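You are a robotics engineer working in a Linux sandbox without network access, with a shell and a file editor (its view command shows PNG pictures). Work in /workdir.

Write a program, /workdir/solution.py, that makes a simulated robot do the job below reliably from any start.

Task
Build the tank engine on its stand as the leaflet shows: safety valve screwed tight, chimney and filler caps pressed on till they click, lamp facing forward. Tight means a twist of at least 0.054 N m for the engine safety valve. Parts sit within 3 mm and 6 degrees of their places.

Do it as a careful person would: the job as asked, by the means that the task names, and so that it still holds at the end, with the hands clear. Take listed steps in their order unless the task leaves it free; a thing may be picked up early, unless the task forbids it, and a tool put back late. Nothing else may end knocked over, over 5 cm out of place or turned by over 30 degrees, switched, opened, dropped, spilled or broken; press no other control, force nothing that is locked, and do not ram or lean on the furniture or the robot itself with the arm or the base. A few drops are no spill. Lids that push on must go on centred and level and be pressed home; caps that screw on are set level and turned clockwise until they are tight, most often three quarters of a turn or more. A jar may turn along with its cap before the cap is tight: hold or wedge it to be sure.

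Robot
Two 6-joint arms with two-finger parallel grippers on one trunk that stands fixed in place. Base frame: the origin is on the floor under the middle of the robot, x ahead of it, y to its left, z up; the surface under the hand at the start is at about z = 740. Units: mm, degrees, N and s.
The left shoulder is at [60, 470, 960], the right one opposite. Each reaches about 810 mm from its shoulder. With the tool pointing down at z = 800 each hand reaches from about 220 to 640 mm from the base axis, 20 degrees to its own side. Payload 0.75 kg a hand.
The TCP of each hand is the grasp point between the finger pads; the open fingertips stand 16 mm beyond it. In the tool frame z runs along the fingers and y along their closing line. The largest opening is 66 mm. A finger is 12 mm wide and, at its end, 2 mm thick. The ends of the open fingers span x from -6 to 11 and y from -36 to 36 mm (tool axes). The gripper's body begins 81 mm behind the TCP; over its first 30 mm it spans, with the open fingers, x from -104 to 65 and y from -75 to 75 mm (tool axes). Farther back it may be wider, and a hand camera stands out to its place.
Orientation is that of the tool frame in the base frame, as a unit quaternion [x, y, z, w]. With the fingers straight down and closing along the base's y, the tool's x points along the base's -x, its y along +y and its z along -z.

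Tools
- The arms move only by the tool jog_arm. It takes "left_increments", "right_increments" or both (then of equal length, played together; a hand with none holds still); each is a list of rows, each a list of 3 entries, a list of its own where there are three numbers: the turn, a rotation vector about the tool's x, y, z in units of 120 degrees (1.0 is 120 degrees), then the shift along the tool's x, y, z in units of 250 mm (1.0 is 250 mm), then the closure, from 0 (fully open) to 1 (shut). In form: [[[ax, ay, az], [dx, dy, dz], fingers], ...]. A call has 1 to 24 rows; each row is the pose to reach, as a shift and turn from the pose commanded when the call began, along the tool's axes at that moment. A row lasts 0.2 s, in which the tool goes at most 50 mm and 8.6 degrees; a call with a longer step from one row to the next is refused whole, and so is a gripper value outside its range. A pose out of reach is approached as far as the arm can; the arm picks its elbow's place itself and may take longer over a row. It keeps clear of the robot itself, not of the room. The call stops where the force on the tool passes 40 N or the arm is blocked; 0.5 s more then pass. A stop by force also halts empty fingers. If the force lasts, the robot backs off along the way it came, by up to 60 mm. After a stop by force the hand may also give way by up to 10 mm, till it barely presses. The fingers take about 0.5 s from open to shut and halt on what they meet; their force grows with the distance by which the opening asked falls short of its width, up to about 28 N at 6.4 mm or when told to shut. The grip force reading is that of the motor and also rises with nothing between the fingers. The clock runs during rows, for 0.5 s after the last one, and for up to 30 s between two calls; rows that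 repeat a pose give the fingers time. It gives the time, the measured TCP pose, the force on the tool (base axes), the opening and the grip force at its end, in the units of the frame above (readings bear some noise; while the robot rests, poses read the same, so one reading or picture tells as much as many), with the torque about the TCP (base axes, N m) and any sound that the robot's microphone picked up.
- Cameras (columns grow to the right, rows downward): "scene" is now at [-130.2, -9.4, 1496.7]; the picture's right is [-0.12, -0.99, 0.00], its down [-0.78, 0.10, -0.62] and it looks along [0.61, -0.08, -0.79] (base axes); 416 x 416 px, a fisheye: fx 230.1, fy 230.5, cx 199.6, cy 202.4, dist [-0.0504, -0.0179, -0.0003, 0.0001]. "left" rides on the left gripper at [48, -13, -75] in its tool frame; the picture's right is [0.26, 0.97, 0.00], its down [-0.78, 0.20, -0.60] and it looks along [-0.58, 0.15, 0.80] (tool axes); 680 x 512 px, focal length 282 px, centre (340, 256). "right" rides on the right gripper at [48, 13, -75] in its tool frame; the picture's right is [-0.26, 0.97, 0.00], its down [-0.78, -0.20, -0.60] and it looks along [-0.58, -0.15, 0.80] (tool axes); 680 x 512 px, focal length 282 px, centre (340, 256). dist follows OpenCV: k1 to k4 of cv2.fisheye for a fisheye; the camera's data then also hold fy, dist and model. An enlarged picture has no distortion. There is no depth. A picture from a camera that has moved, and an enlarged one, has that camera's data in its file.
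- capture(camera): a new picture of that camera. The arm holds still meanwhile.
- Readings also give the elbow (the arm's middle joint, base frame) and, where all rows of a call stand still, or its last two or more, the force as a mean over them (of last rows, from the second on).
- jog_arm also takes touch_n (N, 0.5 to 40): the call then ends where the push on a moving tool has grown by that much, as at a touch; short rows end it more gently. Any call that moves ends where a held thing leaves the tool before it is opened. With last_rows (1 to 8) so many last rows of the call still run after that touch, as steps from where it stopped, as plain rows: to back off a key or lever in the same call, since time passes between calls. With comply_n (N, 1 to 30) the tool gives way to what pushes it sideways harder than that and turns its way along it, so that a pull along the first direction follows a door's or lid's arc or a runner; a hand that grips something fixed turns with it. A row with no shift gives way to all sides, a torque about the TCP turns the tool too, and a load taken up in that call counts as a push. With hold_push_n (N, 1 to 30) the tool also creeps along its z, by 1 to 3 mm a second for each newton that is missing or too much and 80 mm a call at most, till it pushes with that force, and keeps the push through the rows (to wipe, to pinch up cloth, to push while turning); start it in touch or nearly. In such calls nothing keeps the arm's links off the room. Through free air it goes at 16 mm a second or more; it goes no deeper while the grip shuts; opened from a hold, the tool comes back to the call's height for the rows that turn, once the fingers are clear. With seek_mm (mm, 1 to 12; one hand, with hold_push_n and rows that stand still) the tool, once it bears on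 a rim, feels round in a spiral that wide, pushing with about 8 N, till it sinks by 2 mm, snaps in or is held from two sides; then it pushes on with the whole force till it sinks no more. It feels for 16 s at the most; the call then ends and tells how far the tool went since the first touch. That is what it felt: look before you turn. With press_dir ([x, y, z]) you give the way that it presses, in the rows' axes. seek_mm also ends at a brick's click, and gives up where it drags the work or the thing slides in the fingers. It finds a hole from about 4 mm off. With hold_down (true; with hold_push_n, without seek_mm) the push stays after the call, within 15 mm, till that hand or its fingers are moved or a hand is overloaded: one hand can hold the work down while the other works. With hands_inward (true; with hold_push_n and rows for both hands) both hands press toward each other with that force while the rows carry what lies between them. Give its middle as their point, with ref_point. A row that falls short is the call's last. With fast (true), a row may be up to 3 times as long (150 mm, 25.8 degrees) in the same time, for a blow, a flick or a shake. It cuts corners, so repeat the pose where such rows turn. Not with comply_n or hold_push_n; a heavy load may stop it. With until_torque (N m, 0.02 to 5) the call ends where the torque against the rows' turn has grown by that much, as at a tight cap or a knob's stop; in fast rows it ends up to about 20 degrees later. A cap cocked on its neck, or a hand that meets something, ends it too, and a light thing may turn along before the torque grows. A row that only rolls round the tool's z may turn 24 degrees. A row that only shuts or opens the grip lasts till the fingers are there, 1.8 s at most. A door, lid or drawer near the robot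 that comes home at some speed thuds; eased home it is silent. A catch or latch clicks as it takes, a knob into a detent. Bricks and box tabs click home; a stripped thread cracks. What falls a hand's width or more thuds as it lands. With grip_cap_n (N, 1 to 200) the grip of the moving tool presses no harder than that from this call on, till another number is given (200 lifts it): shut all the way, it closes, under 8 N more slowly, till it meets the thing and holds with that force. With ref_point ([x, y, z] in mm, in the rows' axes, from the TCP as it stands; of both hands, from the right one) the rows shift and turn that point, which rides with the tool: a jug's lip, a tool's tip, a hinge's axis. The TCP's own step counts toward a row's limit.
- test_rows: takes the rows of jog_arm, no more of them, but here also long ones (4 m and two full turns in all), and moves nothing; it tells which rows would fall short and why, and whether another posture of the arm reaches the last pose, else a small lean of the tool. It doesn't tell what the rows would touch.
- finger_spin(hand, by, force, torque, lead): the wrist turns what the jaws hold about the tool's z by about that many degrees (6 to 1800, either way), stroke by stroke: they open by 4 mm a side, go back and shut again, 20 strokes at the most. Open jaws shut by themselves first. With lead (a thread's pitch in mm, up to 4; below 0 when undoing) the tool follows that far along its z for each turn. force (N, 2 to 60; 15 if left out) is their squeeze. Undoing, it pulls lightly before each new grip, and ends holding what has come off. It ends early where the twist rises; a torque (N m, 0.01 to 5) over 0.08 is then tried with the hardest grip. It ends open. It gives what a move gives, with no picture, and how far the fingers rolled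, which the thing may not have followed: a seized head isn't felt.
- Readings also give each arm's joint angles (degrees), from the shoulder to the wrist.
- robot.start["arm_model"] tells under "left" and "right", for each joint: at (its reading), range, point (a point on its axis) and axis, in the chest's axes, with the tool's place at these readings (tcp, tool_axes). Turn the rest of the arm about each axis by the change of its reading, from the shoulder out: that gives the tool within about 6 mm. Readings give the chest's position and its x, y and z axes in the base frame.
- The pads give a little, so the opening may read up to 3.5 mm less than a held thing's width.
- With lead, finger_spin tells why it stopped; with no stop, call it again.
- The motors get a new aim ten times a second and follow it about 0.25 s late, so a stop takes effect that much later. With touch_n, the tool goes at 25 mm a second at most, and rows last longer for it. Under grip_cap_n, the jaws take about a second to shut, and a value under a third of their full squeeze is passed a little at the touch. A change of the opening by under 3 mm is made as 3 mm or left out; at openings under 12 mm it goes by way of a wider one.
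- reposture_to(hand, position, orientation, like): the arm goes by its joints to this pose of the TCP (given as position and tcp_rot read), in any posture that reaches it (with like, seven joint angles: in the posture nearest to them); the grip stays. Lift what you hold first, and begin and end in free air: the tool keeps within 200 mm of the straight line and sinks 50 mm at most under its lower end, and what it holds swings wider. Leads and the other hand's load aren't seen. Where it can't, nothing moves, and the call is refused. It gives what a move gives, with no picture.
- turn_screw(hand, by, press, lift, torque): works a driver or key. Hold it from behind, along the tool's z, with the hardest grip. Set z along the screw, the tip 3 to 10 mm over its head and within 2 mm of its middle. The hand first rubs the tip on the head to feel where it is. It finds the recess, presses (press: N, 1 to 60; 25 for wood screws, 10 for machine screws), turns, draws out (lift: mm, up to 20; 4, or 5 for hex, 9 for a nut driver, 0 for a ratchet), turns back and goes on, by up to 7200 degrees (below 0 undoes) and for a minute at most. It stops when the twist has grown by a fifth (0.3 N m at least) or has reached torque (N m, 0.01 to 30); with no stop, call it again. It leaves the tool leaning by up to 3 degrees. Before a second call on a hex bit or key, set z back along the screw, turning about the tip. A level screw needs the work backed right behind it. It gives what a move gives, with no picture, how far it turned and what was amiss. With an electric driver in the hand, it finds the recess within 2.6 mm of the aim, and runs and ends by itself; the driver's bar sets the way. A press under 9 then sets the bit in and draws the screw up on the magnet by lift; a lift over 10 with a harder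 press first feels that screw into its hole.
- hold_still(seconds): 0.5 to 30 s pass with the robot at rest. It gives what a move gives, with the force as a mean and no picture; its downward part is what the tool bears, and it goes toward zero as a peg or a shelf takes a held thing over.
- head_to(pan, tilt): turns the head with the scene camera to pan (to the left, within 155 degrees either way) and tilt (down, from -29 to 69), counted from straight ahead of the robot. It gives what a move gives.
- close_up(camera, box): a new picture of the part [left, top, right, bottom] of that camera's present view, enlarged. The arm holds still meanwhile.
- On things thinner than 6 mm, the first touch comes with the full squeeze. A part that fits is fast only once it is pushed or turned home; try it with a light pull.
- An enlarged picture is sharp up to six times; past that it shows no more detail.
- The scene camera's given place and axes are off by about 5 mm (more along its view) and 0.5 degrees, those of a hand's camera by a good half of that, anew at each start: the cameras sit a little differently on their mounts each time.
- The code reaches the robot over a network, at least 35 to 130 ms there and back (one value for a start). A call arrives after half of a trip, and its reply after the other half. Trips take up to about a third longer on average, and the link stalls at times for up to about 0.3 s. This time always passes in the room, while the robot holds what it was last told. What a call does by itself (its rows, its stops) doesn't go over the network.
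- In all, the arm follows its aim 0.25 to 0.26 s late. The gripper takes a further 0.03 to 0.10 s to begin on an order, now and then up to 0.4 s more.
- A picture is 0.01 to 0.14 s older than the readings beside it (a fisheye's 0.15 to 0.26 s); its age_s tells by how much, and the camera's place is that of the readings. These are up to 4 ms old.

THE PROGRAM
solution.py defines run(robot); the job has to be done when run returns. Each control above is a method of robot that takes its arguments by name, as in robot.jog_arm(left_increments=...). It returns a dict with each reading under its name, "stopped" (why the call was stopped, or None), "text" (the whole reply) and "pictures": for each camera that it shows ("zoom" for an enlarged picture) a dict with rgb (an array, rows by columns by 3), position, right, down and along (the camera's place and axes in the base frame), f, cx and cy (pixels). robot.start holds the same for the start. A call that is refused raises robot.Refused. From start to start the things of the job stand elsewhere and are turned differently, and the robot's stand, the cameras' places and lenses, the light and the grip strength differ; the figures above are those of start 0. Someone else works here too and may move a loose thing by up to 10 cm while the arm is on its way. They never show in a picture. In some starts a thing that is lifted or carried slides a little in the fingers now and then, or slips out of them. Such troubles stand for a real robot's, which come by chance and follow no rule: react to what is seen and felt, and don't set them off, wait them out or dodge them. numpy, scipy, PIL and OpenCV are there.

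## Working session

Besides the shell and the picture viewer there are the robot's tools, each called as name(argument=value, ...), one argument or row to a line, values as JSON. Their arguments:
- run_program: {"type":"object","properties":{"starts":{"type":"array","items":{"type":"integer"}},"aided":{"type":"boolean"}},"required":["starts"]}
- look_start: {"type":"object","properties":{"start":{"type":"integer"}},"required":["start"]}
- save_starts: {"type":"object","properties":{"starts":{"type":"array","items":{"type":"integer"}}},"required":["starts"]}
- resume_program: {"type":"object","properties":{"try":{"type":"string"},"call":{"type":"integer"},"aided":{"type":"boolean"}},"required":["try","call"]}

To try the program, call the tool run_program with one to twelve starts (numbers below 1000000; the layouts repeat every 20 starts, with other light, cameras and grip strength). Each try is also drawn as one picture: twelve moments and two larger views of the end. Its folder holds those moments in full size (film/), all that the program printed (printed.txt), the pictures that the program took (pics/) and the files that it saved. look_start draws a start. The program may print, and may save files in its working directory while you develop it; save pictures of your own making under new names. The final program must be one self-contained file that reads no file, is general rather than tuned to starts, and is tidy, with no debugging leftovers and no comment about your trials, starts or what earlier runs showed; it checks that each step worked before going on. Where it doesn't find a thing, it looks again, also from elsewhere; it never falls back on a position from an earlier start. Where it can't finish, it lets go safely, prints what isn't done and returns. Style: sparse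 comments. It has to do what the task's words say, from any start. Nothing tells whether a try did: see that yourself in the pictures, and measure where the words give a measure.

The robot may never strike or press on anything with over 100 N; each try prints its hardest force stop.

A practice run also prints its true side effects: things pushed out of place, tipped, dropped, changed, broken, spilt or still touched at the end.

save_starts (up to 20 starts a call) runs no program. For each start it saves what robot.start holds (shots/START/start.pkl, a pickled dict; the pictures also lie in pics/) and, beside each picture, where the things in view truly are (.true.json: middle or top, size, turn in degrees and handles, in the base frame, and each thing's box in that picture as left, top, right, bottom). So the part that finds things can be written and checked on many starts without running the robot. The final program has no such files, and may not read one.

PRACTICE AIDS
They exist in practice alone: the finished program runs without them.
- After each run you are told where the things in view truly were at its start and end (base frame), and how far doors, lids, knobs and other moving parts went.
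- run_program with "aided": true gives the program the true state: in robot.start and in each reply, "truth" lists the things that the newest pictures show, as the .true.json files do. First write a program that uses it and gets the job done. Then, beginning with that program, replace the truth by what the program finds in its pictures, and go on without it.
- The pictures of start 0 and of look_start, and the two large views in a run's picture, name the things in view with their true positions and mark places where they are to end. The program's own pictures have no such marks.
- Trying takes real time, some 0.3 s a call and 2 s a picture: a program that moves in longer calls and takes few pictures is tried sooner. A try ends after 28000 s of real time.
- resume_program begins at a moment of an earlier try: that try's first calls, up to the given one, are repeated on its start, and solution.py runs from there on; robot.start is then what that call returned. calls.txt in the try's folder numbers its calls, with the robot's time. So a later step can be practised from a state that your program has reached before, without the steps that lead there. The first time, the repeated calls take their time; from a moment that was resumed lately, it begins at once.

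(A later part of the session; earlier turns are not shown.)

```bash
cd /workdir; cat src/f_arm.py
```

```text
from e_search import *


# ---------------------------------------------------------------- an arm: what it reads, where it truly is, how to move it

OPEN, RUN = 66.0, 14
# Spreads of what makes the readings untrue: the shoulder's pose, the joints' zeros, the tool's mount and a local rest.
ERRORS = np.r_[[7] * 3, [0.6] * 3, 0.7, 1, 1, 2.5, 2.5, 2.5, [1.5] * 3, [0.5] * 3, [0.35] * 3, [0.1] * 3]
SAG, PLAY = np.array([0, 0.15, 0.09, 0, 0, 0]), np.array([0.14, 0.6, 0.4, 0.12, 0.22, 0.15])
PLAY_UNDER_LOAD = np.array([0, 0.06, 0, 0, 0, 0])
NEGLIGIBLE, RUN_UP = np.array([0.04, 0.06, 0.08, 0.15, 0.12, 0.2]), np.array([0.35, 0.5, 0.5, 0.4, 0.4, 0.5])
STIFFNESS, SHOULDER_TORQUE = np.array([240, 240, 240, 120, 120, 120]), 13.5
# Degrees a row: for the elbow by its angle, for a rising shoulder by its overload.
ELBOW_PACE, SHOULDER_PACE = ((20, 35, 50, 65), (0.8, 2, 5, 20)), ((-1.2, -0.6, 0, 0.5), (8, 2.5, 0.8, 0.35))


class Setback(Exception):
    """A step that didn't work out and may be tried again."""


def six(v):
    return frame(rot(v[..., 3:]), v[..., :3])


def torques(hand, q, payload):
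    """What the arm's own weight, and what a load, puts on each joint."""
    T, axes, points = chain(hand, q)

    def of(mass, at, last=5):
        return 9.81e-3 * mass * np.sum(axes * np.cross(at[..., None, :] - points, UP), -1) * (np.arange(6) <= last)

    own = of(1.2, points[..., 1:3, :].mean(-2), 1) + of(1, points[..., 2:4, :].mean(-2), 2) + of(1, points[..., 3, :] + 80 * T[..., :3, 2])
    return own, of(payload, T[..., :3, 3])


def overload(hand, q, payload):
    """By how many N m an arm is too heavy for its shoulder to raise it briskly."""
    return -sum(torques(hand, q, payload))[..., 1] - SHOULDER_TORQUE


def offsets(hand, q, side, payload):
    """How far the joints' commands have to run ahead: by their sag and, on the side that they move to, their friction."""
    own, load = torques(hand, q, payload)
    return SAG * own + np.degrees(load / STIFFNESS) + side * (PLAY + PLAY_UNDER_LOAD * np.abs(own + load))


def between(a, b, count):
    return a + np.multiply.outer(np.arange(1, count + 1) / count, b - a)


def straight(A, B, count):
    change = between(np.zeros(6), np.r_[B[:3, 3] - A[:3, 3], rotvec(B[:3, :3] @ A[:3, :3].T)], count)
    return frame(rot(change[:, 3:]) @ A[:3, :3], A[:3, 3] + change[:, :3])


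def pose_of(picture):
    axes = np.array([picture[name] for name in ("right", "down", "along")]).T
    return frame(Rotation.from_matrix(axes).as_matrix(), picture["position"])


def view_of(picture, camera, screens=()):
    return View(picture["rgb"], picture["f"], (picture["cx"], picture["cy"]), camera, screens)


class Arm:
    """Poses are true ones, in the frame of the bench as seen; joint angles are as read."""

    def __init__(self, robot, hand):
        self.robot, self.hand = robot, hand
        self.tool = Body("palm", SHAPES["palm"], np.eye(4))
        self.camera, self.camera_fits = Camera(camera_mount(hand), self.tool), []
        self.fingers = [Body("finger", SHAPES[name], np.eye(4), self.tool) for name in ("finger", "other finger")]
        self.errors, self.spread = np.zeros(len(ERRORS)), np.diag(ERRORS ** 2)
        self.opening, self.clicked = OPEN, False
        self.load = self.q = self.picture = None
        self.read(robot.start)
        self.command, self.intent, self.side, self.trim = forward(hand, self.q), self.q, np.ones(6), np.zeros(6)
        self.in_step = False

    def read(self, reply):
        hand = self.hand
        q = np.array(reply[hand + "_joint angles"])[[0, 1, 3, 4, 5, 6]] * MIRROR[hand]
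        T, J, weights = forward(hand, q), jacobian(hand, q), np.array([1.5, 1.5, 1.5, 0.3, 0.3, 0.3])
        rest = np.r_[reply[hand + "_position"] - T[:3, 3],
                     rotvec(Rotation.from_quat(reply[hand + "_tcp_rot"]).as_matrix() @ T[:3, :3].T)]
        q += np.linalg.solve(np.eye(6) + J.T * weights @ J, J.T * weights @ rest)
        if self.q is not None:
            kept = np.r_[np.ones(18), np.full(6, np.exp(-norm(q - self.q) / 25))]
            self.errors *= kept
            self.spread = self.spread * np.outer(kept, kept) + np.diag((1 - kept ** 2) * ERRORS ** 2)
        self.reply, self.q, self.width = reply, q, reply[hand + "_width"]
        self.clicked |= bool(re.search("heard.*(snap|click)", reply.get("text", "")))
        self.tool.T = self.pose(q)
        for finger, side in zip(self.fingers, SIDES):
            finger.local = shift(0, side * self.width / 2, 0)

    def call(self, control, **arguments):
        try:
            self.read(getattr(self.robot, control)(**arguments))
        except self.robot.Refused as refusal:
            raise Setback(f"the {self.hand} arm refused: {refusal}") from None

    def ends(self, errors):
        base = shift(SHOULDER[self.hand]) @ six(errors[..., :6]) @ shift(-SHOULDER[self.hand])
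        return base, six(errors[..., 12:18] + errors[..., 18:])

    def pose(self, q, errors=None):
        errors = self.errors if errors is None else errors
        base, mount = self.ends(errors)
        return base @ forward(self.hand, q + errors[..., 6:12]) @ mount

    def joints(self, T):
        base, mount = self.ends(self.errors)
        return joints_for(self.hand, inv(base) @ T @ inv(mount)) - self.errors[6:12]

    def sensitivity(self):
        here = self.tool.at(self.pose(self.q))
        return np.array([offset(self.tool.at(T), here.T) for T in self.pose(self.q, self.errors + np.eye(24) / 100)]).T * 100

    def doubt(self):
        H = self.sensitivity()
        return H @ self.spread @ H.T

    def learn(self, spread):
        """Takes the tool's pose, as just fitted to a picture with that covariance, into the errors."""
        H, seen = self.sensitivity(), self.tool.at(self.tool.T)
        before = H @ self.spread @ H.T
        gain = self.spread @ H.T @ np.linalg.inv(before)
        for _ in range(2):
            self.errors += gain @ offset(seen, self.pose(self.q))
        self.spread -= gain @ (before - spread) @ gain.T
        self.tool.T = self.pose(self.q)

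    def within_reach(self, T, reach=603):
        """Poses drawn in, level, as far as the wrist needs."""
        base, mount = self.ends(self.errors)
        wrist = (inv(base) @ T @ inv(mount) @ [0, 0, -WRIST, 1])[..., :3] - SHOULDER[self.hand]
        excess = norm(wrist[..., :2]) - np.sqrt(np.maximum(reach ** 2 - wrist[..., 2] ** 2, 0))
        return frame(p=-unit(wrist * [1, 1, 0]) * np.maximum(excess, 0)[..., None]) @ T

    def jog(self, poses, **options):
        """Commands poses, a row each; more rows where the elbow is nearly straight, as its friction reads as a force there."""
        poses = np.vstack([self.command[None], poses])
        elbow = joints_for(self.hand, poses)[:, 2]
        counts = np.abs(np.diff(elbow)) // np.interp(np.minimum(elbow[:-1], elbow[1:]), *ELBOW_PACE) + 1
        poses = np.vstack([straight(A, B, int(count)) for A, B, count in zip(poses, poses[1:], counts)])
        for chunk in np.array_split(poses, -(-len(poses) // 24)):
            rows = [[(rotvec(D[:3, :3]) / 120).tolist(), (D[:3, 3] / 250).tolist(), 1 - self.opening / OPEN]
                    for D in inv(self.command) @ chunk]
            self.call("jog_arm", **{self.hand + "_increments": rows}, **options)
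            self.command = chunk[-1]
            if self.reply["stopped"] or "out of reach" in self.reply["text"]:
                self.command, self.intent, self.in_step = forward(self.hand, self.q), self.q, False
                raise Setback(f"the {self.hand} arm stopped: {self.reply['stopped'] or 'out of reach'}")

    @property
    def payload(self):
        return WEIGHTS.get(self.load.kind, 0.02) if self.load else 0

    @property
    def overloaded(self):
        return overload(self.hand, self.q, self.payload) > 0.4

    def follow(self, path, pace=45.0):
        """Runs along a fine path of joint angles at so many mm a row."""
        held, side = [self.intent], [self.side]
        for q in path:
            side.append(np.where((q - held[-1]) * side[-1] < -NEGLIGIBLE, -side[-1], side[-1]))
            held.append(np.where((q - held[-1]) * side[-1] > 0, q, held[-1]))
        held, side = np.array(held), np.array(side)
        self.trim *= np.exp(-(norm(held[-1] - held[0]) / 30) ** 2)
        aims = held + self.trim + offsets(self.hand, held, side, self.payload)
        aims[0] = joints_for(self.hand, self.command)
        steps = forward(self.hand, aims)
        steps = inv(steps[:-1]) @ steps[1:]
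        travel = norm(np.diff(forward(self.hand, held)[:, :3, 3], axis=0))
        rise = -np.diff(held[:, 1]) / np.interp(overload(self.hand, held[1:], self.payload), *SHOULDER_PACE)
        rows = np.max([norm(steps[:, :3, 3]) / 44, norm(rotvec(steps[:, :3, :3])) / 7.8, travel / pace, rise], 0)
        rows = np.r_[0, np.cumsum(rows + 1e-6)]
        marks = np.r_[between(0, max(rows[-1] - max(0.3, min(4.5 / pace, 0.7)), 0.5 * rows[-1]), int(rows[-1]) + 1), rows[-1], rows[-1]]
        self.intent, self.side = held[-1], side[-1]
        self.jog(forward(self.hand, np.stack([np.interp(marks, rows, column) for column in aims.T], 1)))

    def line(self, *poses):
        """The joint path of straight moves through poses."""
        path, last = [], self.pose(self.intent)
        for T in poses:
            count = int(max(norm(T[:3, 3] - last[:3, 3]), norm(rotvec(T[:3, :3] @ last[:3, :3].T))) / 1.5) + 3
            path.append(self.joints(self.within_reach(straight(last, T, count))))
            last = T
        return np.vstack(path)

    def move(self, *poses, **options):
        self.follow(self.line(*poses), **options)

    def slide(self, step, pace=4.0):
        """Shifts the command without turning it; small turns come in jumps."""
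        count = int(np.clip(round(norm(step) / pace), 1, 20))
        self.jog(frame(p=np.vstack([between(np.zeros(3), step, count), step])) @ self.command)
        self.intent = self.q

    def short_of(self, T, point):
        return apply(T, point) - apply(self.tool.T, point)

    def creep(self, T, point, way):
        """Goes on along a way, in short steps, till a point of the tool is where a pose has it or bears on something.

        Returns what is left of the way. It steers only a little, as a joint that had to turn back would stick."""
        left, stalled = self.short_of(T, point) @ way, 0
        for _ in range(14):
            if left < 0.9 or stalled > 7:
                break
            along, aside = min(left, 5.5), self.short_of(T, point) - left * way
            self.slide(along * way + unit(aside) * min(norm(aside), 0.12 * along))
            gained = left - self.short_of(T, point) @ way
            left, stalled = left - gained, stalled + max(along - gained, 2) if gained < 0.5 * along else 0
        return left

    def stir(self, T, point):
        """Leans lightly on what a point of the tool has met above a pose, and feels round in a spiral; True once it sinks."""
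        height, start = -self.short_of(T, point)[2], RANDOM.uniform(0, 360)
        for turns in between(0, 4, 96).reshape(8, -1):
            ring = about("z", start + 360 * turns)[:, 0] * (2 + turns[:, None])
            self.follow(self.joints(self.within_reach(frame(p=ring + (height - 6) * UP) @ T)), pace=2.5)
            if -self.short_of(T, point)[2] < max(height - 3, 1.5):
                self.move(shift(-self.short_of(T, point) - UP) @ T, pace=2.5)
                return True
        return False

    def lower(self, T, point, tolerance):
        """Creeps down to a pose, feeling for the way where it meets something; False if it stays too high."""
        for attempt in range(5):
            if self.creep(T, point, -UP) < tolerance:
                return True
            if attempt == 4 or not self.stir(T, point):
                return False

    def settle(self, T, way, points, tolerance):
        """Comes to a pose with each joint turning as it will further along a way; then again, trimmed by what it missed,
        till points of the tool lie within a tolerance across that way."""
        q = self.joints(T)
        onward = q - self.joints(self.within_reach(shift(-RUN * way) @ T))
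        start = q - np.where(np.abs(onward) > 0.08, np.sign(onward), self.side) * np.maximum(np.abs(onward), RUN_UP)
        for attempt in range(4):
            self.follow(between(self.intent, start, 12), pace=15)
            self.follow(between(start, q, 12), pace=7)
            miss = self.short_of(T, points)
            if miss.mean(0) @ way > 7:
                self.follow(between(q, start, 12), pace=15)
                raise Setback("something is in the hand's way")
            if attempt == 3 or norm(np.cross(miss, way)).max() < tolerance * (1 + attempt / 3):
                return
            self.trim += (0.6 if attempt else 0.85) * (q - self.q)

    def press(self, way, point):
        """Leans on what a point of the tool touches, harder and harder till it clicks; then eases off without rising."""
        J = np.degrees(jacobian(self.hand, self.q, point)[:3])
        give, before, force = J / STIFFNESS @ J.T @ way / 1000, self.tool.T, 0
        for step in (7, *[3] * 13):
            if self.clicked or norm(self.reply[self.hand + "_force"]) > 35 or self.short_of(before, point)[2] > 9:
                break
            self.slide(step * give)
            force += step
        if force:
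            self.slide((2 - force) * give - UP * max(self.short_of(before, point)[2], 0))

    def grip(self, opening, **options):
        self.opening = float(np.clip(opening, 0, OPEN))
        self.jog(np.array([self.command] * 2), **options)

    def get_in_step(self):
        """Commands the present posture anew, in free air, after which the commanded pose is known."""
        q = self.q + offsets(self.hand, self.q, 0, self.payload)
        self.command = forward(self.hand, q)
        self.call("reposture_to", hand=self.hand, position=self.command[:3, 3].tolist(),
                  orientation=Rotation.from_matrix(self.command[:3, :3]).as_quat().tolist(),
                  like=np.insert(q * MIRROR[self.hand], 2, 0).tolist())
        self.intent, self.trim, self.in_step = self.q, np.zeros(6), True

    def view(self):
        self.picture = self.robot.capture(camera=self.hand)["pictures"][self.hand]
        return view_of(self.picture, self.camera, self.fingers)

    def close_up(self, view, body, margin=12):
        """An enlarged view of a body in the last picture, or that picture where the body is large in it."""
        uv = view.project(apply(body.T, hull_corners(body.shape)))
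        size = max(1.25 * np.ptp(uv, axis=0).max() + 2 * margin, 100)
        if size > 330:
            return view
        corner = np.clip((uv.min(0) + uv.max(0) - size) / 2, 0, view.size - size)
        zoom = self.robot.close_up(camera=self.hand, box=np.r_[corner, corner + size].astype(int).tolist())["pictures"]["zoom"]
        camera = Camera(frame((inv(pose_of(self.picture)) @ pose_of(zoom))[:3, :3]), view.camera)
        camera.balance = view.camera.balance
        return view_of(zoom, camera, view.screens)

    def find_fingers(self, view):
        """Fits the camera's place on the tool to the fingers in a view of it."""
        camera, given = Camera(self.camera.local), camera_mount(self.hand)
        fit([View(view.levels[0], view.f, view.centre, camera)], [finger.at(finger.local) for finger in self.fingers],
            {camera: leeway(2.4, 0.3)}, (), (5, 2.5, 1.2, 0.8), homes={camera: given})
        self.camera_fits.append(offset(camera, given))
        camera.local = given
        nudge(camera, np.median(self.camera_fits, 0))
        self.camera.local = camera.local
```

```bash
cd /workdir; cat src/i_build.py
```

```text
from h_plan import *


# ---------------------------------------------------------------- building

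# A seat: the kind of part, what it goes on and where, and the drops that lead there, each (forward, from, to) of that place.
Seat = namedtuple("Seat", "kind on place drops")
PINS = [(0, 11, 0.4)]
SEATS = {
    "front wheelset": Seat("wheelset", "stand", (45, 0, 35), [(0, 10, 0.3)]),
    "rear wheelset": Seat("wheelset", "stand", (-45, 0, 35), [(0, 10, 0.3)]),
    "chassis": Seat("chassis", "stand", (2, 0, 61), [(0, 34, 0.5)]),
    "toolbox": Seat("toolbox", "chassis", (83, 36, 0), PINS),
    "right tank": Seat("tank", "chassis", (0.5, -34.5, 0), PINS),
    "left tank": Seat("tank", "chassis", (0.5, 34.5, 0), PINS),
    "lamp": Seat("lamp", "chassis", (111, 0, 0), PINS),
    "smokebox": Seat("smokebox", "chassis", (79, 0, 0), PINS),
    "boiler": Seat("boiler", "chassis", (3, 0, 0), [(-2.5, 50, 39), *PINS]),
    "safety valve": Seat("valve", "boiler", (-33, 0, 65.5), [(0, 10.5, 3.5)]),
    "sand dome": Seat("sand dome", "boiler", (37, 0, 58), [(0, 13, 0.7)]),
    "steam dome": Seat("steam dome", "boiler", (3, 0, 58), [(0, 13, 0.7)]),
    "bunker": Seat("bunker", "chassis", (-110.5, 0, 0), PINS),
    "gas tank": Seat("gas tank", "chassis", (-77.5, 0, 0), PINS),
    "cab": Seat("cab", "chassis", (-77.5, 0, 0), [(-1.8, 62, 51), (0.4, 41.5, 31), *PINS]),
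    "roof": Seat("roof", "cab", (0, 0, 77.8), [(0, 10, 0.4)]),
    "right filler cap": Seat("cap", "right tank", (40, 0, 29), [(0, 11, 3)]),
    "left filler cap": Seat("cap", "left tank", (40, 0, 29), [(0, 11, 3)]),
    "chimney": Seat("chimney", "smokebox", (0, 0, 61), [(0, 14, 4)]),
}
FASTENED = ("valve", "cap", "chimney")
HOVER, PITCH, VALVE_GRIP = 42, 1.5, 14
TROUBLES = (Setback, ValueError, IndexError, ZeroDivisionError)


class Builder:
    def __init__(self, robot):
        self.scene, self.fitted = Scene(robot), {}
        self.shunned, self.misses, self.presses = [], 0, 0
        self.taken_at = self.held_width = None

    def seat_pose(self, name):
        seat = SEATS[name]
        if name == "chassis" and {"front wheelset", "rear wheelset"} <= set(self.fitted):
            front, rear = (self.fitted[end + " wheelset"].local[:3, 3] for end in ("front", "rear"))
            return self.scene.bench.T @ frame(swing([1, 0, 0], (front - rear) * [1, 1, 0]),
                                              (front + rear) / 2 * [1, 1, 0] + seat.place)
        below = self.fitted[seat.on].T if seat.on in self.fitted else self.seat_pose(seat.on)
        return below @ shift(seat.place)

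    def planner(self, part, name=None, ignored=()):
        """A planner for a part's way to a seat, by default the next one of its kind."""
        free = [other for other in SEATS if other not in self.fitted]
        name = name or next(other for other in free if SEATS[other].kind == part.kind)
        ghosts = [Body(SEATS[n].kind, SHAPES[SEATS[n].kind], self.seat_pose(n)) for n in free[:free.index(name)]]
        drops = SEATS[name].drops
        return Planner(self.scene, part, self.seat_pose(name) @ shift(0, 0, drops[-1][2]), drops[0][1] + 5, ghosts, ignored)

    def socket_of(self, part):
        """The seat in which a part stands that is screwed or pressed on, and so must not be lifted; or None."""
        for name, seat in SEATS.items():
            if seat.kind == part.kind and seat.kind in FASTENED and seat.on in self.fitted and name not in self.fitted:
                T = inv(self.seat_pose(name)) @ part.T
                if norm(T[:2, 3]) < 3 and abs(T[2, 3]) < seat.drops[-1][2] + 3.3 and T[2, 2] > 0.95:
                    return name
        return None

    # ---- taking hold and letting go

    def way_out(self, arm, T):
        """The freest straight way for the empty hand from a pose."""
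        sideways = unit(UP - T[:3, 1] * T[2, 1])
        ways = np.vstack([sideways, unit(between(sideways, -T[:3, 2], 4))])
        poses = arm.within_reach(frame(p=ways[:, None] * np.linspace(3, HOVER, 8)[:, None]) @ T)
        room = hand_gaps(poses.reshape(-1, 4, 4), arm.opening, self.scene.obstacles(), 8.0).reshape(len(ways), -1)
        return ways[np.argmax(room.min(1) + room.mean(1) + 0.3 * np.arange(len(ways)) / len(ways))]

    def take(self, part, leg, force=200):
        """Takes hold of a part as a leg has it; False if the part turns out to lie otherwise."""
        scene, arm = self.scene, leg.arm
        arm.opening, assumed = min(leg.width + leg.spare, OPEN), part.T
        grasp = leg.source @ leg.grasp
        way = self.way_out(arm, grasp)
        self.shunned.append((arm, grasp))
        scene.travel(arm, shift(HOVER * way) @ grasp)
        if not scene.confirm(arm, scene.look(arm), part):
            raise Setback(f"the {part.kind} isn't where it was")
        if doubtful(part) or not alike(part.kind, part.T, assumed, 4, 5):
            self.shunned.pop()
            return False
        grasp = part.T @ inv(assumed) @ grasp
        arm.settle(shift(5.5 * way) @ grasp, -way, PAD[None], 0.9)
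        arm.creep(grasp, PAD, -way)
        slack = inv(arm.tool.T) @ grasp
        arm.grip(0, grip_cap_n=force)
        if abs(arm.width + 0.8 - leg.width) > min(4, 0.6 * leg.width):
            arm.grip(leg.width + leg.spare)
            arm.move(shift(HOVER * way) @ grasp, pace=15)
            raise Setback(f"the fingers missed the {part.kind}")
        self.shunned.pop()
        part.carrier, arm.load, self.taken_at, self.held_width = arm.tool, part, arm.tool.T, arm.width
        part.local = shift(slack[0, 3], 0, slack[2, 3]) @ inv(leg.grasp)
        return True

    def check_load(self, arm):
        """Whether the held part still sits in the fingers as it did."""
        if arm.width < 0.4 * self.held_width:
            raise Setback(f"the {arm.load.kind} slipped out of the fingers")
        return self.scene.look_at_load(arm)

    def unload(self, arm):
        part, T = arm.load, arm.load.T
        part.carrier, part.local, arm.load = None, T, None

    def release(self, arm):
        """Opens as far as there is room and draws the hand away."""
        openings = np.minimum(self.held_width + np.arange(DROP_SPARE, 18, 2), OPEN)
        room = hand_gaps(np.array([arm.tool.T] * len(openings)), openings, self.scene.obstacles())
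        self.unload(arm)
        arm.grip(openings[np.argmax(np.minimum(room + 1, (openings - self.held_width) / 2))])
        arm.move(shift(HOVER * self.way_out(arm, arm.tool.T)) @ arm.tool.T, pace=9)

    def put_down(self, arm, target, insist=False):
        part = arm.load
        self.scene.travel(arm, shift(0, 0, 22) @ target @ inv(part.local))
        if insist or self.check_load(arm):
            goal = nearest_twin(part.kind, target, part.T) @ inv(part.local)
            arm.move(shift(0, 0, 5) @ goal, pace=8)
            arm.creep(goal, PAD, -UP)
            self.release(arm)
            self.misses = 0

    def put_back(self, arm):
        """Puts the held part down where it was taken from, however it sits in the fingers."""
        there = arm.load.at(self.taken_at @ arm.load.local)
        sunk = min(gap_below(there, [self.scene.bench, self.scene.table]), 0)
        self.put_down(arm, shift(0, 0, -sunk) @ there.T, insist=True)

    # ---- putting a part on the engine

    def insert(self, arm, name, target):
        """Lowers the held part into its seat, makes it fast and lets go; False if it is still in the hand."""
        part, drops = arm.load, SEATS[name].drops
        rest = inv(self.seat_pose(name) @ shift(0, 0, drops[-1][2])) @ target
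        aside = RANDOM.normal(0, 0.7, 2) * (self.misses > 0)

        def tool_at(forward, up):
            return self.seat_pose(name) @ shift(forward + aside[0], aside[1], up) @ rest @ inv(part.local)

        self.scene.travel(arm, tool_at(drops[0][0], drops[0][1] + RUN))
        if not self.check_load(arm):
            return False
        span = 0 if part.kind in (*ROUND, "lamp") else np.minimum(0.6 * part.shape.high, 45) * [1, 1, 0]
        feet = apply(part.local, np.array([[1], [-1]]) * span + UP * part.shape.low[2] * (part.kind != "wheelset"))
        arm.clicked = False
        for forward, high, low in drops:
            arm.settle(tool_at(forward, high), -UP, feet, 1 if forward else 0.5)
            if not arm.lower(tool_at(forward, low), feet.mean(0), 2 if part.kind in FASTENED else 3):
                self.scene.lift(arm, tool_at(forward, drops[0][1] + RUN))
                self.misses += 1
                raise Setback(f"the {name} didn't go down")
        self.make_fast(arm, name, 1200)
        return True

    def make_fast(self, arm, name, degrees):
        """Screws or presses the held part on, where it is one that needs it, and lets go."""
        part = arm.load
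        try:
            if part.kind == "valve":
                self.screw(arm, name, degrees)
            elif part.kind == "chimney" or part.kind == "cap" and self.may_press(arm, name):
                self.press(arm, name, part.local[:3, 3])
        finally:
            self.release(arm)

    def may_press(self, arm, name):
        """Whether a cap is held firmly and level, with room for the hand to follow it home."""
        cap, home = arm.load, nearest_twin("cap", self.seat_pose(name), arm.load.T)
        firm = norm(cap.middle - apply(arm.tool.T, PAD)) < 3.2 and angle(cap.T[:3, 2], UP) < 4
        return firm and hand_gaps((home @ inv(cap.local))[None], arm.width + DROP_SPARE, self.scene.obstacles())[0] > 1.2

    def press(self, arm, name, point):
        """Presses a part home, a little toward the engine's middle line so as not to tip the engine."""
        aside = apply(inv(self.scene.bench.T), self.seat_pose(name)[:3, 3])[1]
        arm.press(unit(-UP - aside / 250 * self.scene.bench.T[:3, 1]), point)
        self.presses += 3 if arm.clicked else 1

    def poke(self, cap, name, count=2500):
        """Presses a cap home with the shut fingertips; returns the arm, or None if the cap turns out to lie otherwise."""
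        scene, top = self.scene, shift(0, 0, cap.shape.high[2])
        R = rot(RANDOM.normal(0, 14, (count, 3)) * [1, 1, 0]) @ about("z", RANDOM.uniform(0, 360, count)) @ DOWN
        tips = TIP - np.clip(R[:, 2, :2] * 10, -1, 1) @ [[4, 0, 0], [0, 1, 0]]
        T = frame(R, (self.seat_pose(name) @ top)[:3, 3] - np.einsum("nij,nj->ni", R, tips))
        cost = np.array([strain(arm, T, 12) for arm in scene.arms]) + 5 * np.abs(R[:, 2, 0])
        able = np.isfinite(cost).any(0)
        cost[:, able] += crowding(hand_gaps(T[able], 0, scene.obstacles(cap)) - 1)
        k, i = np.unravel_index(cost.argmin(), cost.shape)
        if not np.isfinite(cost[k, i]):
            raise Setback(f"no hand gets at the {name}")
        arm, assumed = scene.arms[k], self.seat_pose(name)
        arm.opening = 0
        scene.travel(arm, shift(0, 0, HOVER) @ T[i])
        if not scene.confirm(arm, scene.look(arm), cap) or self.socket_of(cap) != name:
            return None
        home = self.seat_pose(name) @ inv(assumed) @ T[i]
        arm.settle(shift(0, 0, 9) @ home, -UP, tips[i][None], 0.7)
        arm.clicked = False
        arm.creep(shift(0, 0, 2) @ home, tips[i], -UP)
        self.press(arm, name, tips[i])
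        arm.move(shift(0, 0, HOVER) @ home, pace=9)
        return arm

    def screw(self, arm, name, degrees):
        """Turns the held valve clockwise, stroke by stroke, with a grip that slips once the valve is tight."""
        part, foot = arm.load, arm.load.T[:3, 3]
        height = np.clip(apply(inv(self.seat_pose(name)), foot)[2], 0, 5)
        poses = turned(turned(arm.tool.T, swing(part.T[:3, 2], UP), foot), about("z", np.arange(70, -61, -5)), foot)
        free = np.isfinite(strain(arm, poses, 0, slack=3)) & (hand_gaps(shift(0, 0, -height) @ poses, 26, self.scene.obstacles()) > 3)
        first, last = 14 - np.argmin(np.r_[free[13::-1], False]), 14 + np.argmin(np.r_[free[15:], False])
        if last - first < 5:
            raise Setback("there is no room to turn the valve")
        begin, done, bias = 14, 0, np.zeros(3)
        arm.grip(0, grip_cap_n=VALVE_GRIP)
        for _ in range(45):
            end = min(last, begin + (degrees - done) // 5)
            arm.move(*shift(bias - 1.5 * UP) @ poses[begin:end + 1], pace=12)
            sunk = min(PITCH * (end - begin) / 72, height)
            done, height, poses, begin = done + 5 * (end - begin), height - sunk, shift(0, 0, -sunk) @ poses, first + 2
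            if done >= degrees:
                break
            arm.grip(26)
            for back in (end, begin, begin):
                arm.move(*shift(bias) @ poses[first:back + 1][::-1], *shift(bias) @ poses[first + 1:begin + 1], pace=25)
                miss = arm.short_of(poses[begin], PAD)
                bias += 0.7 * miss
                if norm(miss * [1, 1, 0.5]) < 1.3:
                    break
            arm.grip(0)
            if abs(arm.width - self.held_width) > 3:
                raise Setback("the fingers missed the valve")

    def fasten(self, part, name):
        """Works on a part that stands in its socket; True if it is fast and seated then."""
        if part.kind == "cap":
            arm = self.poke(part, name)
            return arm is not None and self.presses > 1 and self.seated(arm, part, name)
        leg = self.planner(part, name).in_place()
        if leg is None:
            raise Setback(f"no hand gets at the {name}")
        before, height = part.T, (inv(self.seat_pose(name)) @ part.T)[2, 3]
        if not self.take(part, leg, VALVE_GRIP if part.kind == "valve" else 200):
            return False
        leg.arm.clicked = False
        self.make_fast(leg.arm, name, 90 if height < 1 else 450 + 240 * int(height))
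        part.T = nearest_twin(part.kind, part.T, before)
        if part.kind == "chimney":
            return self.presses > 1 and self.seated(leg.arm, part, name)
        # These strokes turn a loose valve's hexagon by half a face.
        return self.seated(leg.arm, part, name) and abs((heading(part.T) - heading(before) + 30) % 60 - 30) < 12

    def seated(self, arm, part, name):
        """Looks, from more than one side if need be, whether a part has come to rest in its seat."""
        scene, views, others = self.scene, [], self.scene.things(part)
        part.sights, part.rivals = [], []
        for attempt in range(3):
            if attempt or part.kind in ("lamp", "valve"):
                arm = scene.peer(part, toward=-UP - scene.bench.T[:3, 0] if part.kind == "lamp" else None)
            view = scene.look(arm)
            seat = nearest_twin(part.kind, self.seat_pose(name), part.T)
            body = part.at(seat)
            views.append(arm.close_up(view, body))
            part.sights.append(body.middle - view.eye)
            fit(views, [body], {body: leeway(2, 3)}, others, (4, 2, 1), guesses=200)
            for span, step in {"lamp": [(180, 20), (12, 2)], "valve": [(30, 4)]}.get(part.kind, ()):
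                spin(views, body, others, span, step)
            if evidence(views, body, others).match > 0.52:
                part.T = body.T
                home = alike(part.kind, body.T, seat, 1.5 if part.kind in FASTENED else 2.2, 3.8)
                if attempt or home and angle(part.sights[-1], -UP) > 15:
                    return home
            elif attempt:
                break
        scene.confirm(arm, view, part)
        return False

    def adopt(self, part, name):
        """Counts a seated part to the engine."""
        seen = nearest_twin(part.kind, part.T, self.seat_pose(name))
        part.carrier, self.fitted[name] = self.fitted[SEATS[name].on], part
        part.T = seen if SEATS[name].on == "stand" else self.seat_pose(name)
        self.scene.loose.remove(part)
        self.scene.built.append(part)

    # ---- the order of things

    def shut_in(self, part, name):
        """Whether the engine will be in the way of a part by the time it is due."""
        if apply(inv(self.scene.bench.T), part.middle)[1] > -30:
            return False
        planner = self.planner(part, name, self.scene.loose)
        later = planner.picks(planner.obstacles + planner.ghosts)[0].min()
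        return later > 7 and later > planner.picks(planner.obstacles)[0].min() + 2.5

    def deliver(self, arm, name, early):
        """Takes the held part a step on; True if it is fast and seated then."""
        part = arm.load
        due = part.kind == SEATS[name].kind
        leg = self.planner(part, name if due else None).first_leg(early=early or not due or self.misses > 1)
        if leg is None:
            self.shunned.append((arm, self.taken_at))
            self.put_back(arm)
        elif not leg.final:
            self.put_down(arm, leg.target)
        elif self.insert(arm, name, leg.target) and (part.kind not in ("cap", "chimney") or self.presses > 1):
            return self.seated(arm, part, name) and part.kind != "valve"
        return False

    def fetch(self, parts, name, early):
        """Picks up the handiest of some parts, or first a neighbour that is in its way."""
        planners = [self.planner(part, name) for part in parts]
        plans = [(leg, planner.part) for planner in planners if (leg := planner.first_leg(self.shunned, early))]
        if not plans or min(leg.cost for leg, _ in plans) > 12:
            blockers = [planner.blocker() for planner in planners]
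            others = [other for other in blockers if other and other not in parts] if all(blockers) else []
            plans = [(leg, other) for other in others if (leg := self.planner(other).first_leg(self.shunned, True))] or plans
        if not plans:
            for part in parts:
                part.rivals, part.sights = [(0, inv(part.T) @ T) for T in look_alikes(part)], part.sights[-1:]
            raise Setback(f"there is no way to bring the {name} to its place")
        leg, part = min(plans, key=lambda plan: plan[0].cost)
        if self.take(part, leg):
            self.presses = 0
            self.scene.lift(leg.arm, shift(0, 0, 18) @ leg.arm.tool.T)
            self.check_load(leg.arm)

    def advance(self, name, early):
        """Does the next thing for a seat; True once nothing is left to do."""
        scene, kind = self.scene, SEATS[name].kind
        holder = next((arm for arm in scene.arms if arm.load), None)
        if holder:
            part = holder.load
            done = self.deliver(holder, name, early)
        else:
            scene.survey([] if early else [kind])
            parts = [part for part in scene.loose if part.kind == kind and self.socket_of(part) in (None, name)]
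            part = next((part for part in parts if self.socket_of(part)), None)
            parts = [part for part in parts if not early or self.shut_in(part, name)]
            if not parts and not early:
                raise Setback(f"the {name} isn't in sight")
            if part is None:
                if parts:
                    self.fetch(parts, name, early)
                return not parts
            done = self.fasten(part, name)
        if done:
            self.adopt(part, name)
        return done

    def recover(self):
        for arm in self.scene.arms:
            with suppress(Setback):
                self.scene.steady(arm)
            if arm.load and arm.width < 0.4 * self.held_width:
                part = arm.load
                self.unload(arm)
                self.scene.forget(part)

    def bring(self, name, early=False):
        """Brings a part to its seat; early, it only fetches parts of that kind out from behind the stand."""
        self.shunned, self.misses, self.presses, setbacks = [], 0, 0, 0
        for _ in range(10 if early else 30):
            try:
                if self.advance(name, early):
                    return
            except TROUBLES as trouble:
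                print(f"{name}: {trouble}")
                self.recover()
                setbacks += 1
                if setbacks > (2 if early else 6):
                    break
        self.empty_hands()

    def empty_hands(self):
        for arm in self.scene.arms:
            for let_go in (self.put_back, self.put_back, self.release):
                if arm.load:
                    with suppress(*TROUBLES):
                        let_go(arm)
                    self.recover()

    def build(self):
        scene = self.scene
        scene.find_parts(scene.find_fixtures(), 2)
        self.fitted["stand"] = scene.bench
        for arm in scene.arms:
            scene.calibrate(arm)
        scene.survey(KIT)
        for name in list(SEATS)[:2:-1]:
            self.bring(name, early=True)
        for name in SEATS:
            if SEATS[name].on in self.fitted:
                self.bring(name)


def run(robot):
    builder = Builder(robot)
    try:
        builder.build()
    except TROUBLES as trouble:
        print(trouble)
    builder.empty_hands()
    for arm in builder.scene.arms:
        with suppress(*TROUBLES):
            builder.scene.park(arm)
    undone = [name for name in SEATS if name not in builder.fitted]
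    print("Not done: " + ", ".join(undone) if undone else "The engine is built.")
```

```bash
cd /workdir; cat src/g_scene.py
```

```text
from f_arm import *


# ---------------------------------------------------------------- room for the hand

def hand_skin():
    """Points of a shut hand, how far each goes with half the opening, and the radius that covers the gaps between them."""
    (tip, root), points, radii = SHAPES["finger"].corners[:16].reshape(2, 8, 3)[:, ::2], [], []
    for share in (0, 0.04, 0.09, 0.15, 0.22, 0.3, 0.39, 0.49, 0.6, 0.72, 0.85, 1):
        a, b, c, d = tip + share * (root - tip)
        points += [between(a, c, 4), between(c, d, 1 + int(3 * share)), between(d, b, 4), between(b, a, 1 + int(3 * share))]
        radii += [1.5 * share] * sum(map(len, points[-4:]))
    knuckle = SHAPES["finger"].skin(120)[0]
    points = np.vstack(points + [knuckle[knuckle[:, 2] < -42]])
    radii = np.r_[radii, np.full(len(points) - len(radii), 4)]
    body, normals = SHAPES["palm"].skin(420)[:2]
    body = np.vstack([body[normals[:, 2] > -0.5], SHAPES["palm"].corners])
    return (np.vstack([points, points * [1, -1, 1], body]), np.repeat([1, -1, 0], [len(points), len(points), len(body)]),
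            np.r_[radii, radii, np.full(len(body), 5)])


HAND_POINTS, HAND_SIDES, HAND_RADII = hand_skin()


def hand_points(T, opening):
    """For each tool pose and opening, the points of the hand."""
    R = T[:, :3, :3]
    apart = (R[:, :, 1] * np.reshape(opening, (-1, 1)) / 2)[:, None] * HAND_SIDES[:, None]
    return HAND_POINTS @ np.swapaxes(R, 1, 2) + apart + T[:, None, :3, 3]


def gaps(points, radii, bodies, within=16.0):
    """For each set of balls, how far it stays from the bodies."""
    points, least, reach = np.ascontiguousarray(np.moveaxis(points, -1, 0), np.float32), np.full(len(points), within), within + 5
    low, high = points.min(2).T, points.max(2).T
    for body in sorted(bodies, key=lambda body: norm(body.middle - points[:, :, 0].sum(1) / max(len(least), 1))):
        corners = np.float32(apply(body.T, hull_corners(body.shape)))
        a, b = corners.min(0) - reach, corners.max(0) + reach
        near = np.flatnonzero(np.all((low < b) & (high > a), 1) & (least > -3))
        x, y, z = points[:, near]
        sets, nth = np.nonzero((z < b[2]) & (x > a[0]) & (x < b[0]) & (y > a[1]) & (y < b[1]))
        depth = body.shape.depth(apply(inv(body.T), points[:, near[sets], nth].T), reach)
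        np.minimum.at(least, near[sets], depth - (0 if body.kind in ("table", "board") else radii[nth]))
    return least


def hand_gaps(T, opening, bodies, within=16.0):
    opening = np.broadcast_to(opening, len(T))
    return np.concatenate([np.zeros(0)] + [gaps(hand_points(T[i:i + 200], opening[i:i + 200]), HAND_RADII, bodies, within)
                                           for i in range(0, len(T), 200)])


def part_points(shape, T):
    points = np.vstack([shape.skin(500)[0], hull_corners(shape)[::1 + len(hull_corners(shape)) // 60]])
    return points @ np.swapaxes(T[:, :3, :3], 1, 2) + T[:, None, :3, 3]


def part_gaps(shape, T, bodies, within=16.0):
    points = part_points(shape, T)
    return gaps(points, np.zeros(points.shape[1]), bodies, within)


# ---------------------------------------------------------------- what is where

SURE, LIKELY = 0.7, 0.56
PAD = np.array([2.8, 0, 12.5])


def edge_support(views, seen, others):
    """The share of some bodies' edges that the pictures bear out."""
    lines = outlines(views, seen, others, 1.2, 200)
    return sum(line.borne_out(1.5) for line in lines) / (sum(line.spacing.sum() for line in lines) + 1e-9)


def doubtful(part):
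    return part.carrier is None and len(part.sights) < (3 if part.rivals else 1)


class Scene:
    """The things on the table and the arms among them.

    A loose part has the sights along which a hand has seen it, and rivals: other poses that it may have, in its own
    frame, each with the evidence that it lacks."""

    def __init__(self, robot):
        self.robot, self.arms = robot, [Arm(robot, hand) for hand in HANDS]
        self.bench = self.table = self.leaflet = self.head = self.last_loss = None
        self.floors, self.loose, self.built = [], [], []

    def things(self, *but):
        """All that can hide something."""
        return [body for body in (self.bench, self.table, self.leaflet, *self.built, *self.loose) if body not in but]

    def obstacles(self, *but):
        held = [arm.load for arm in self.arms]
        return [body for body in (*self.floors, self.leaflet, *self.built, *self.loose) if body not in (*but, *held)]

    def missing(self):
        kinds = [part.kind for part in self.loose + self.built]
        return [kind for kind, count in KIT.items() for _ in range(count - kinds.count(kind))]

    def forget(self, part):
        self.loose.remove(part)
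        self.last_loss = part.middle

    def over_engine(self, places):
        x, y, z = apply(inv(self.bench.T), places).T
        return (np.abs(x) < 130) & (np.abs(y) < 50) & (z > 40)

    def grounds(self, part):
        """What a part lies on, where that is known."""
        return [] if self.built and self.over_engine(part.middle) else [self.bench, self.table]

    # ---- moving about

    def room(self, arm, T):
        """How far a hand and its load stay from all else at some poses."""
        gap = hand_gaps(T, max(arm.opening, arm.width), self.obstacles())
        return np.minimum(gap, part_gaps(arm.load.shape, T @ arm.load.local, self.obstacles())) if arm.load else gap

    def route(self, arm, goal):
        """A joint path to a pose: up, across at the lowest level that is free, and down."""
        start = arm.pose(arm.intent)
        across = arm.pose(np.vstack([arm.intent, between(arm.intent, arm.joints(goal), 40)]))
        lowest = hand_points(across, OPEN)[..., 2].min(1)
        if arm.load:
            lowest = np.minimum(lowest, part_points(arm.load.shape, across @ arm.load.local)[..., 2].min(1))
        needed = np.repeat(np.insert(np.minimum(self.room(arm, across[[0, -1]]), 4), 1, 13.5) - 1.5, [6, 21, 6])
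        found = []
        for slant in (0, 1):
            for level in self.bench.T[2, 3] + np.array([25, 50, 80, 110, 150, 190, 230, 290]):
                ways = UP + slant * across[:, :3, 2] * [1, 1, 0] / np.minimum(across[:, 2:3, 2], -0.7)
                raised = frame(p=np.maximum(level - lowest, 0)[:, None] * ways) @ across
                poses = np.vstack([straight(start, raised[0], 12), raised, straight(raised[-1], goal, 12)])
                reach = np.interp(np.arange(65), [0, 12, 52, 64], [603, 594, 594, 603])
                path = np.clip(arm.joints(arm.within_reach(poses, reach)), Q_LOW - 8, Q_HIGH + 4)
                found.append(((self.room(arm, arm.pose(path[::2])) - needed).min(), path))
                if found[-1][0] > 0:
                    return path
        spare, path = max(found, key=lambda f: f[0])
        if spare < -3:
            raise Setback("there is no free way for the hand")
        return path

    def relieve(self, arm):
        """Lifts a load that is too much for the shoulder by the elbow, and swings it inward before the shoulder follows."""
        hand, q = arm.hand, arm.intent
        R, wrist = forward(hand, q)[:3, :3], chain(hand, np.r_[q[:2], min(q[2], 23), q[3:]])[2][3]
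        turns = RANDOM.normal(0, 1, (600, 3)) * np.linspace(0, 40, 600)[:, None]
        swung = joints_for(hand, frame(rot(turns) @ R, wrist) @ shift(0, 0, WRIST))
        cost = norm(turns) / 40 + 4 * np.maximum(overload(hand, swung, arm.payload), 0) + np.abs(swung - q).max(1) / 100
        cost[joint_room(swung + [0, -5, 20, 0, 0, 0]) < 0] += 100
        paths = [np.vstack([between(swung[0], swung[i], 8), between(swung[i], swung[i] + [0, -20, 22, 0, 0, 0], 8)])
                 for i in np.argsort(cost)[:60]]
        wanted = min(self.room(arm, arm.pose(swung[:1]))[0], 12) - 2
        path = max(paths, key=lambda path: min(self.room(arm, arm.pose(path)).min(), wanted))
        arm.follow(between(q, swung[0], 8), pace=8)
        arm.follow(path, pace=20)

    def lift(self, arm, goal):
        if arm.overloaded:
            self.relieve(arm)
        else:
            arm.move(goal, pace=8)

    def steady(self, arm):
        """Has an arm that was stopped rise clear and get in step again."""
        if not arm.in_step:
            if self.bench and not arm.overloaded:
                arm.slide(arm.short_of(arm.within_reach(shift(0, 0, 45) @ arm.tool.T, 596), PAD), pace=10)
            arm.get_in_step()

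    def park(self, arm):
        self.steady(arm)
        q = joints_for(arm.hand, frame(DOWN, SHOULDER[arm.hand] * [1, 1.15, 1] + [280, 0, 70]))
        if norm(q - arm.q) > 8:
            arm.follow(self.route(arm, arm.pose(q)) if self.bench else between(arm.intent, q, 40))

    def travel(self, arm, goal):
        self.park(next(other for other in self.arms if other is not arm))
        self.steady(arm)
        if arm.overloaded:
            self.relieve(arm)
        arm.follow(self.route(arm, arm.within_reach(goal, 600)))

    def peer(self, aim, distance=140, toward=None, arms=None, count=4000):
        """Takes a hand, and returns it, to where its camera sees a body well: along a direction or else aslant and anew."""
        points = apply(aim.T, aim.shape.skin(40)[0]) if aim.shape else aim.middle[None]
        distance += 1.2 * aim.shape.radius if aim.shape else 0
        R = about("z", RANDOM.uniform(0, 360, count)) @ rot(RANDOM.normal(0, 21, (count, 3)) * [1, 1, 0]) @ DOWN
        away = RANDOM.uniform(1, 2.2, count)
        rays = unit(RANDOM.uniform([-0.3, -0.6, 1], [0.3, -0.3, 1], (count, 3))) * distance * away[:, None]
        found = []
        for arm in arms or self.arms:
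            T = frame(R, aim.middle - np.einsum("nij,nj->ni", R, apply(arm.camera.local, rays)))
            q, eyes = arm.joints(T), (T @ arm.camera.local)[:, :3, 3]
            sights = aim.middle - eyes
            cost = np.abs(q - arm.q).max(1) / 60 + 2 * away + np.where(joint_room(q) > 6, 0, np.inf)
            cost += np.abs(angle(sights, -UP) - 38) / 12 if toward is None else angle(sights, toward) / 8
            for seen in aim.sights[-3:]:
                cost += 5 * np.maximum(1 - angle(sights, seen) / 50, 0)
            best = np.argsort(cost)[:200]
            best = best[np.isfinite(cost[best]) & (hand_gaps(T[best], arm.opening, self.obstacles(), 25.0) > 20)]
            found += [(cost[i] - 6 * in_sight(eyes[i], points, self.things(aim), 5).mean(), arm, T[i]) for i in best[:30]]
        if not found:
            raise Setback(f"no hand gets a view of the {aim.kind}")
        _, arm, goal = min(found, key=lambda f: f[0])
        self.travel(arm, goal)
        return arm

    # ---- the head's camera

    def overview(self):
        """The whole table, joined from enlarged pictures, with the arms out of the way."""
        for arm in self.arms:
            self.park(arm)
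        if self.head is None:
            self.robot.head_to(pan=0, tilt=50)
        picture = self.robot.capture(camera="scene")["pictures"]["scene"]
        given = Camera(pose_of(picture))
        area = np.stack(np.meshgrid(np.arange(230, 830, 20), np.arange(-690, 600, 20), [740, 830]), -1).reshape(-1, 3)
        flat = apply(inv(given.T), area)
        flat = flat[:, :2] / flat[:, 2:]
        slant = np.arctan(norm(flat))
        bent = slant * np.polyval([*picture.get("dist", [])[::-1], 1], slant ** 2)
        pixels = unit(flat) * bent[:, None] * picture["f"] + [picture["cx"], picture["cy"]]
        tiles = []
        for cell in np.unique((pixels - pixels.min(0)) // 64, axis=0):
            corner = np.clip(pixels.min(0) + 64 * cell - 3, 0, np.array(picture["rgb"].shape[1::-1]) - 70).astype(int)
            zoom = self.robot.close_up(camera="scene", box=[*corner.tolist(), *(corner + 70).tolist()])["pictures"]["zoom"]
            tiles.append(view_of(zoom, Camera(pose_of(zoom))))
        view = mosaic(tiles, given, 1100, flat.min(0), flat.max(0))
        view.screens = [Body("shroud", SHAPES["shroud"], arm.tool.T) for arm in self.arms]
        view.camera = self.head = self.head or given
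        return view

    def find_fixtures(self):
        for _ in range(3):
            self.head = None
            view = self.overview()
            self.bench = find_bench(view, 749)
            if self.bench:
                self.table = Body("table", SHAPES["table"], self.bench.T)
                self.floors = [self.table] + [Body(kind, SHAPES[kind], self.bench.T) for kind in ("board", "fixtures")]
                self.floors.append(Body("platform", SHAPES["platform"], np.eye(4)))
                self.leaflet = find_leaflet(Canvas(view, [self.bench, self.table], 4), self.bench)
                return view
        raise Setback("the stand isn't in sight")

    def search(self, canvas, kind, others, centre, reach):
        """The likeliest poses of a part within reach of a centre, on the table or on the engine."""
        def on_table(places):
            x, y, _ = apply(inv(self.bench.T), places).T
            return (norm(places - centre) < reach) & (np.abs(x) < 630) & (y < 250) & (y > -420)

        def on_engine(places):
            return (norm(places - centre) < reach) & self.over_engine(places)

        level = self.bench.T[2, 3]
        found = search(canvas, kind, others, [self.bench, self.table], level - 4, on_table)
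        for height in (61, 90, 119) if len(self.built) > 2 else ():
            found += search(canvas, kind, others, [], level + height, on_engine, 2)
        return ranked(found)

    def find_parts(self, view, step, reach=np.inf):
        """Searches a picture for the parts whose places aren't known; returns those that it finds."""
        canvas, count = Canvas(view, self.things(), step), len(self.loose)
        for kind in self.missing():
            found = self.search(canvas, kind, self.things(), view.eye, reach)
            if found and found[0][0].match > LIKELY and found[0][0].total > 0:
                part = found[0][1]
                poses = [other.T for _, other in found[1:4] if norm(other.middle - part.middle) < 25] + look_alikes(part)
                part.rivals = [(0, inv(part.T) @ T) for T in poses]
                self.loose.append(part)
                canvas.add(part)
        return self.loose[count:]

    # ---- the hands' cameras

    def look(self, arm, fingers=False):
        """A picture from a hand, whose true pose is then learnt from the bench and the engine in it."""
        view = arm.view()
        if fingers:
            arm.find_fingers(view)
        self.locate(arm, view)
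        return view.frozen()

    def locate(self, arm, view):
        tool, spread = arm.tool, arm.doubt()
        blur = np.sqrt(np.trace(spread[:3, :3])) + 3 * np.sqrt(np.trace(spread[3:, 3:]))
        marks = [self.bench] + [part for part in self.built if part.shape.radius > 40]
        free = {tool: spread} | {part: leeway(0.3, 0.2) for part in marks if part.kind == "chassis"}
        start, others = {body: body.local for body in free}, self.things(*marks)
        if blur > 6:
            large, found = marks + [part for part in self.loose if part.shape.radius > 25], []
            for attempt in range(10):
                tool.local = start[tool]
                nudge(tool, 0.8 * bool(attempt) * RANDOM.multivariate_normal(np.zeros(6), spread))
                fit([view], large, {tool: 4 * spread}, (), np.geomspace(1.5 * blur, 2.5, 4), 100, start)
                found.append((edge_support([view], large, []), tool.local))
                if found[-1][0] > 0.66:
                    break
            tool.local = max(found, key=lambda f: f[0])[1]
            spreads = fit([view], marks, free, others, (4, 2, 1.2), 400, start)
        else:
            spreads = fit([view], marks, free, others, (3 + 1.5 * blur, 2, 1.2), 400, start, guesses=400)
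        if edge_support([view], marks, others) > 0.5:
            arm.learn(spreads[tool])
            balance_by_board(view, self.bench, self.things(self.bench))
        else:
            for body, local in start.items():
                body.local = local

    def calibrate(self, arm):
        """Learns an arm's errors from views of the bench, and its camera's place from its fingers in them."""
        side = np.sign(SHOULDER[arm.hand][1])
        middle = self.bench.T[:3, 3] + [-40, 0, 0]
        for opening, out, toward in ((50, 230, (1, -0.5, -1.6)), (28, 120, (0, -1, -1.3)), (12, 200, (0.5, 0.6, -1.6))):
            arm.opening, spot = opening, shift(middle + [0, side * (out + max(0, -side * middle[1])), 0])
            with suppress(Setback):
                self.look(self.peer(Body("bench", None, spot), 240, np.multiply(toward, [1, side, 1]), [arm]), fingers=True)

    def confirm(self, arm, view, part):
        """Fits a loose part to a hand's view, weighing its rivals and, if it matches badly, all around; False if it's gone."""
        others, near = self.things(part), arm.close_up(view, part)

        def weigh(handicap, T):
            proof, body = polish(near, part.at(T), others, self.grounds(part.at(T)))
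            return proof._replace(total=proof.total - handicap), body

        found = ranked([weigh(handicap, part.T @ D) for handicap, D in [(0, np.eye(4))] + part.rivals])
        if found[0][0].match < SURE:
            canvas = Canvas(view, others, 1 if part.shape.radius < 30 else 2)
            wider = self.search(canvas, part.kind, others, part.middle, 130 + part.shape.radius)
            if wider and wider[0][0].match > 0.5:
                fresh = wider[0][1]
                near = arm.close_up(view, fresh) if norm(fresh.middle - part.middle) > 6 else near
                found = ranked(found + [weigh(6, T) for T in [body.T for _, body in wider[:3]] + look_alikes(fresh)])
        proof, best = found[0]
        stayed = alike(part.kind, best.T, part.T, 5, 10)
        if proof.match < (0.45 if stayed and part.sights else LIKELY):
            self.forget(part)
            return False
        part.T = nearest_twin(part.kind, best.T, part.T)
        part.sights = part.sights[0 if stayed else -1:] + [best.middle - view.eye]
        part.rivals = [(proof.total - other.total, inv(part.T) @ body.T) for other, body in found[1:4]
                       if proof.total - other.total < np.clip(0.15 * proof.total, 12, 40) and norm(body.middle - best.middle) < 25]
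        return True

    def inspect(self, arm, aim):
        """Looks with a hand at its aim, at the other parts in doubt that show well, and for missing ones."""
        view = self.look(arm)
        for part in list(self.loose):
            sight = part.middle - view.eye
            telling = norm(sight) < 230 + 3 * part.shape.radius and all(angle(sight, seen) > 25 for seen in part.sights)
            if part is aim or doubtful(part) and telling and view.shows(part, self.things(part)) > 0.8:
                self.confirm(arm, view, part)
        for part in self.find_parts(view, 1, 450) if self.missing() else ():
            self.confirm(arm, view, part)

    def survey(self, kinds):
        """Has a near look at each part in doubt, and at all the table while one of some kinds is missing."""
        spots = list(apply(self.bench.T, [(x * s, y, 0) for y, s in ((-130, 1), (110, -1)) for x in range(-480, 481, 240)]))
        if self.last_loss is not None:
            spots = sorted(spots + [self.last_loss] * 2, key=lambda spot: norm(spot - self.last_loss))
        spots, seen = [Body("table", None, shift(spot)) for spot in spots], []
        for _ in range(60):
            parts, wanting = [part for part in self.loose if doubtful(part)], set(kinds) & set(self.missing())
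            if not parts and not (wanting and spots):
                break
            aim = max(parts, key=lambda part: part.middle[1]) if parts else spots.pop(0)
            try:
                aim.sights = aim.sights if parts else seen[-1:]
                arm = self.peer(aim, 140 if parts else 220)
                seen.append(aim.middle - arm.camera.middle)
                self.inspect(arm, aim)
            except Setback:
                aim.sights.append(-UP)
        if set(kinds) & set(self.missing()):
            self.find_parts(self.overview(), 2)

    def look_at_load(self, arm):
        """Learns how the held part sits in the fingers; False if that is other than thought."""
        part, view = arm.load, self.look(arm)
        near, others, axes, start = arm.close_up(view, part), self.things(part), arm.tool.T[:3, :3], part.T
        fit([near], [part], {part: leeway([1, 0.5, 1], [1.5, 4, 1.5], axes)}, others, (3, 1.5, 1))
        proof = evidence([near], part, others)
        poses = [part.T @ D for _, D in part.rivals]
        if proof.match < SURE:
            pad = apply(arm.tool.T, PAD)
            poses += [shift(0, 0, -slide) @ turned(start, rot(turn * axes[:, 1]), pad)
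                      for turn in (0, -12, 12, -28, 28) for slide in (0, 6)]
        needed = proof.total + np.clip(0.1 * proof.total, 10, 40)
        for other in [part.at(T) for T in poses]:
            fit([near], [other], {other: leeway([3, 0.7, 3], [2, 10, 2], axes)}, others, (7, 3.5, 2, 1), 150)
            proof = evidence([near], other, others)
            if proof.total > needed and proof.match > LIKELY:
                part.T, part.rivals, needed = other.T, [], proof.total
        if part.kind == "lamp":
            spin([near], part, others, 180, 20)
            spin([near], part, others, 12, 2)
        return alike(part.kind, part.T, start, 3, 7)
```

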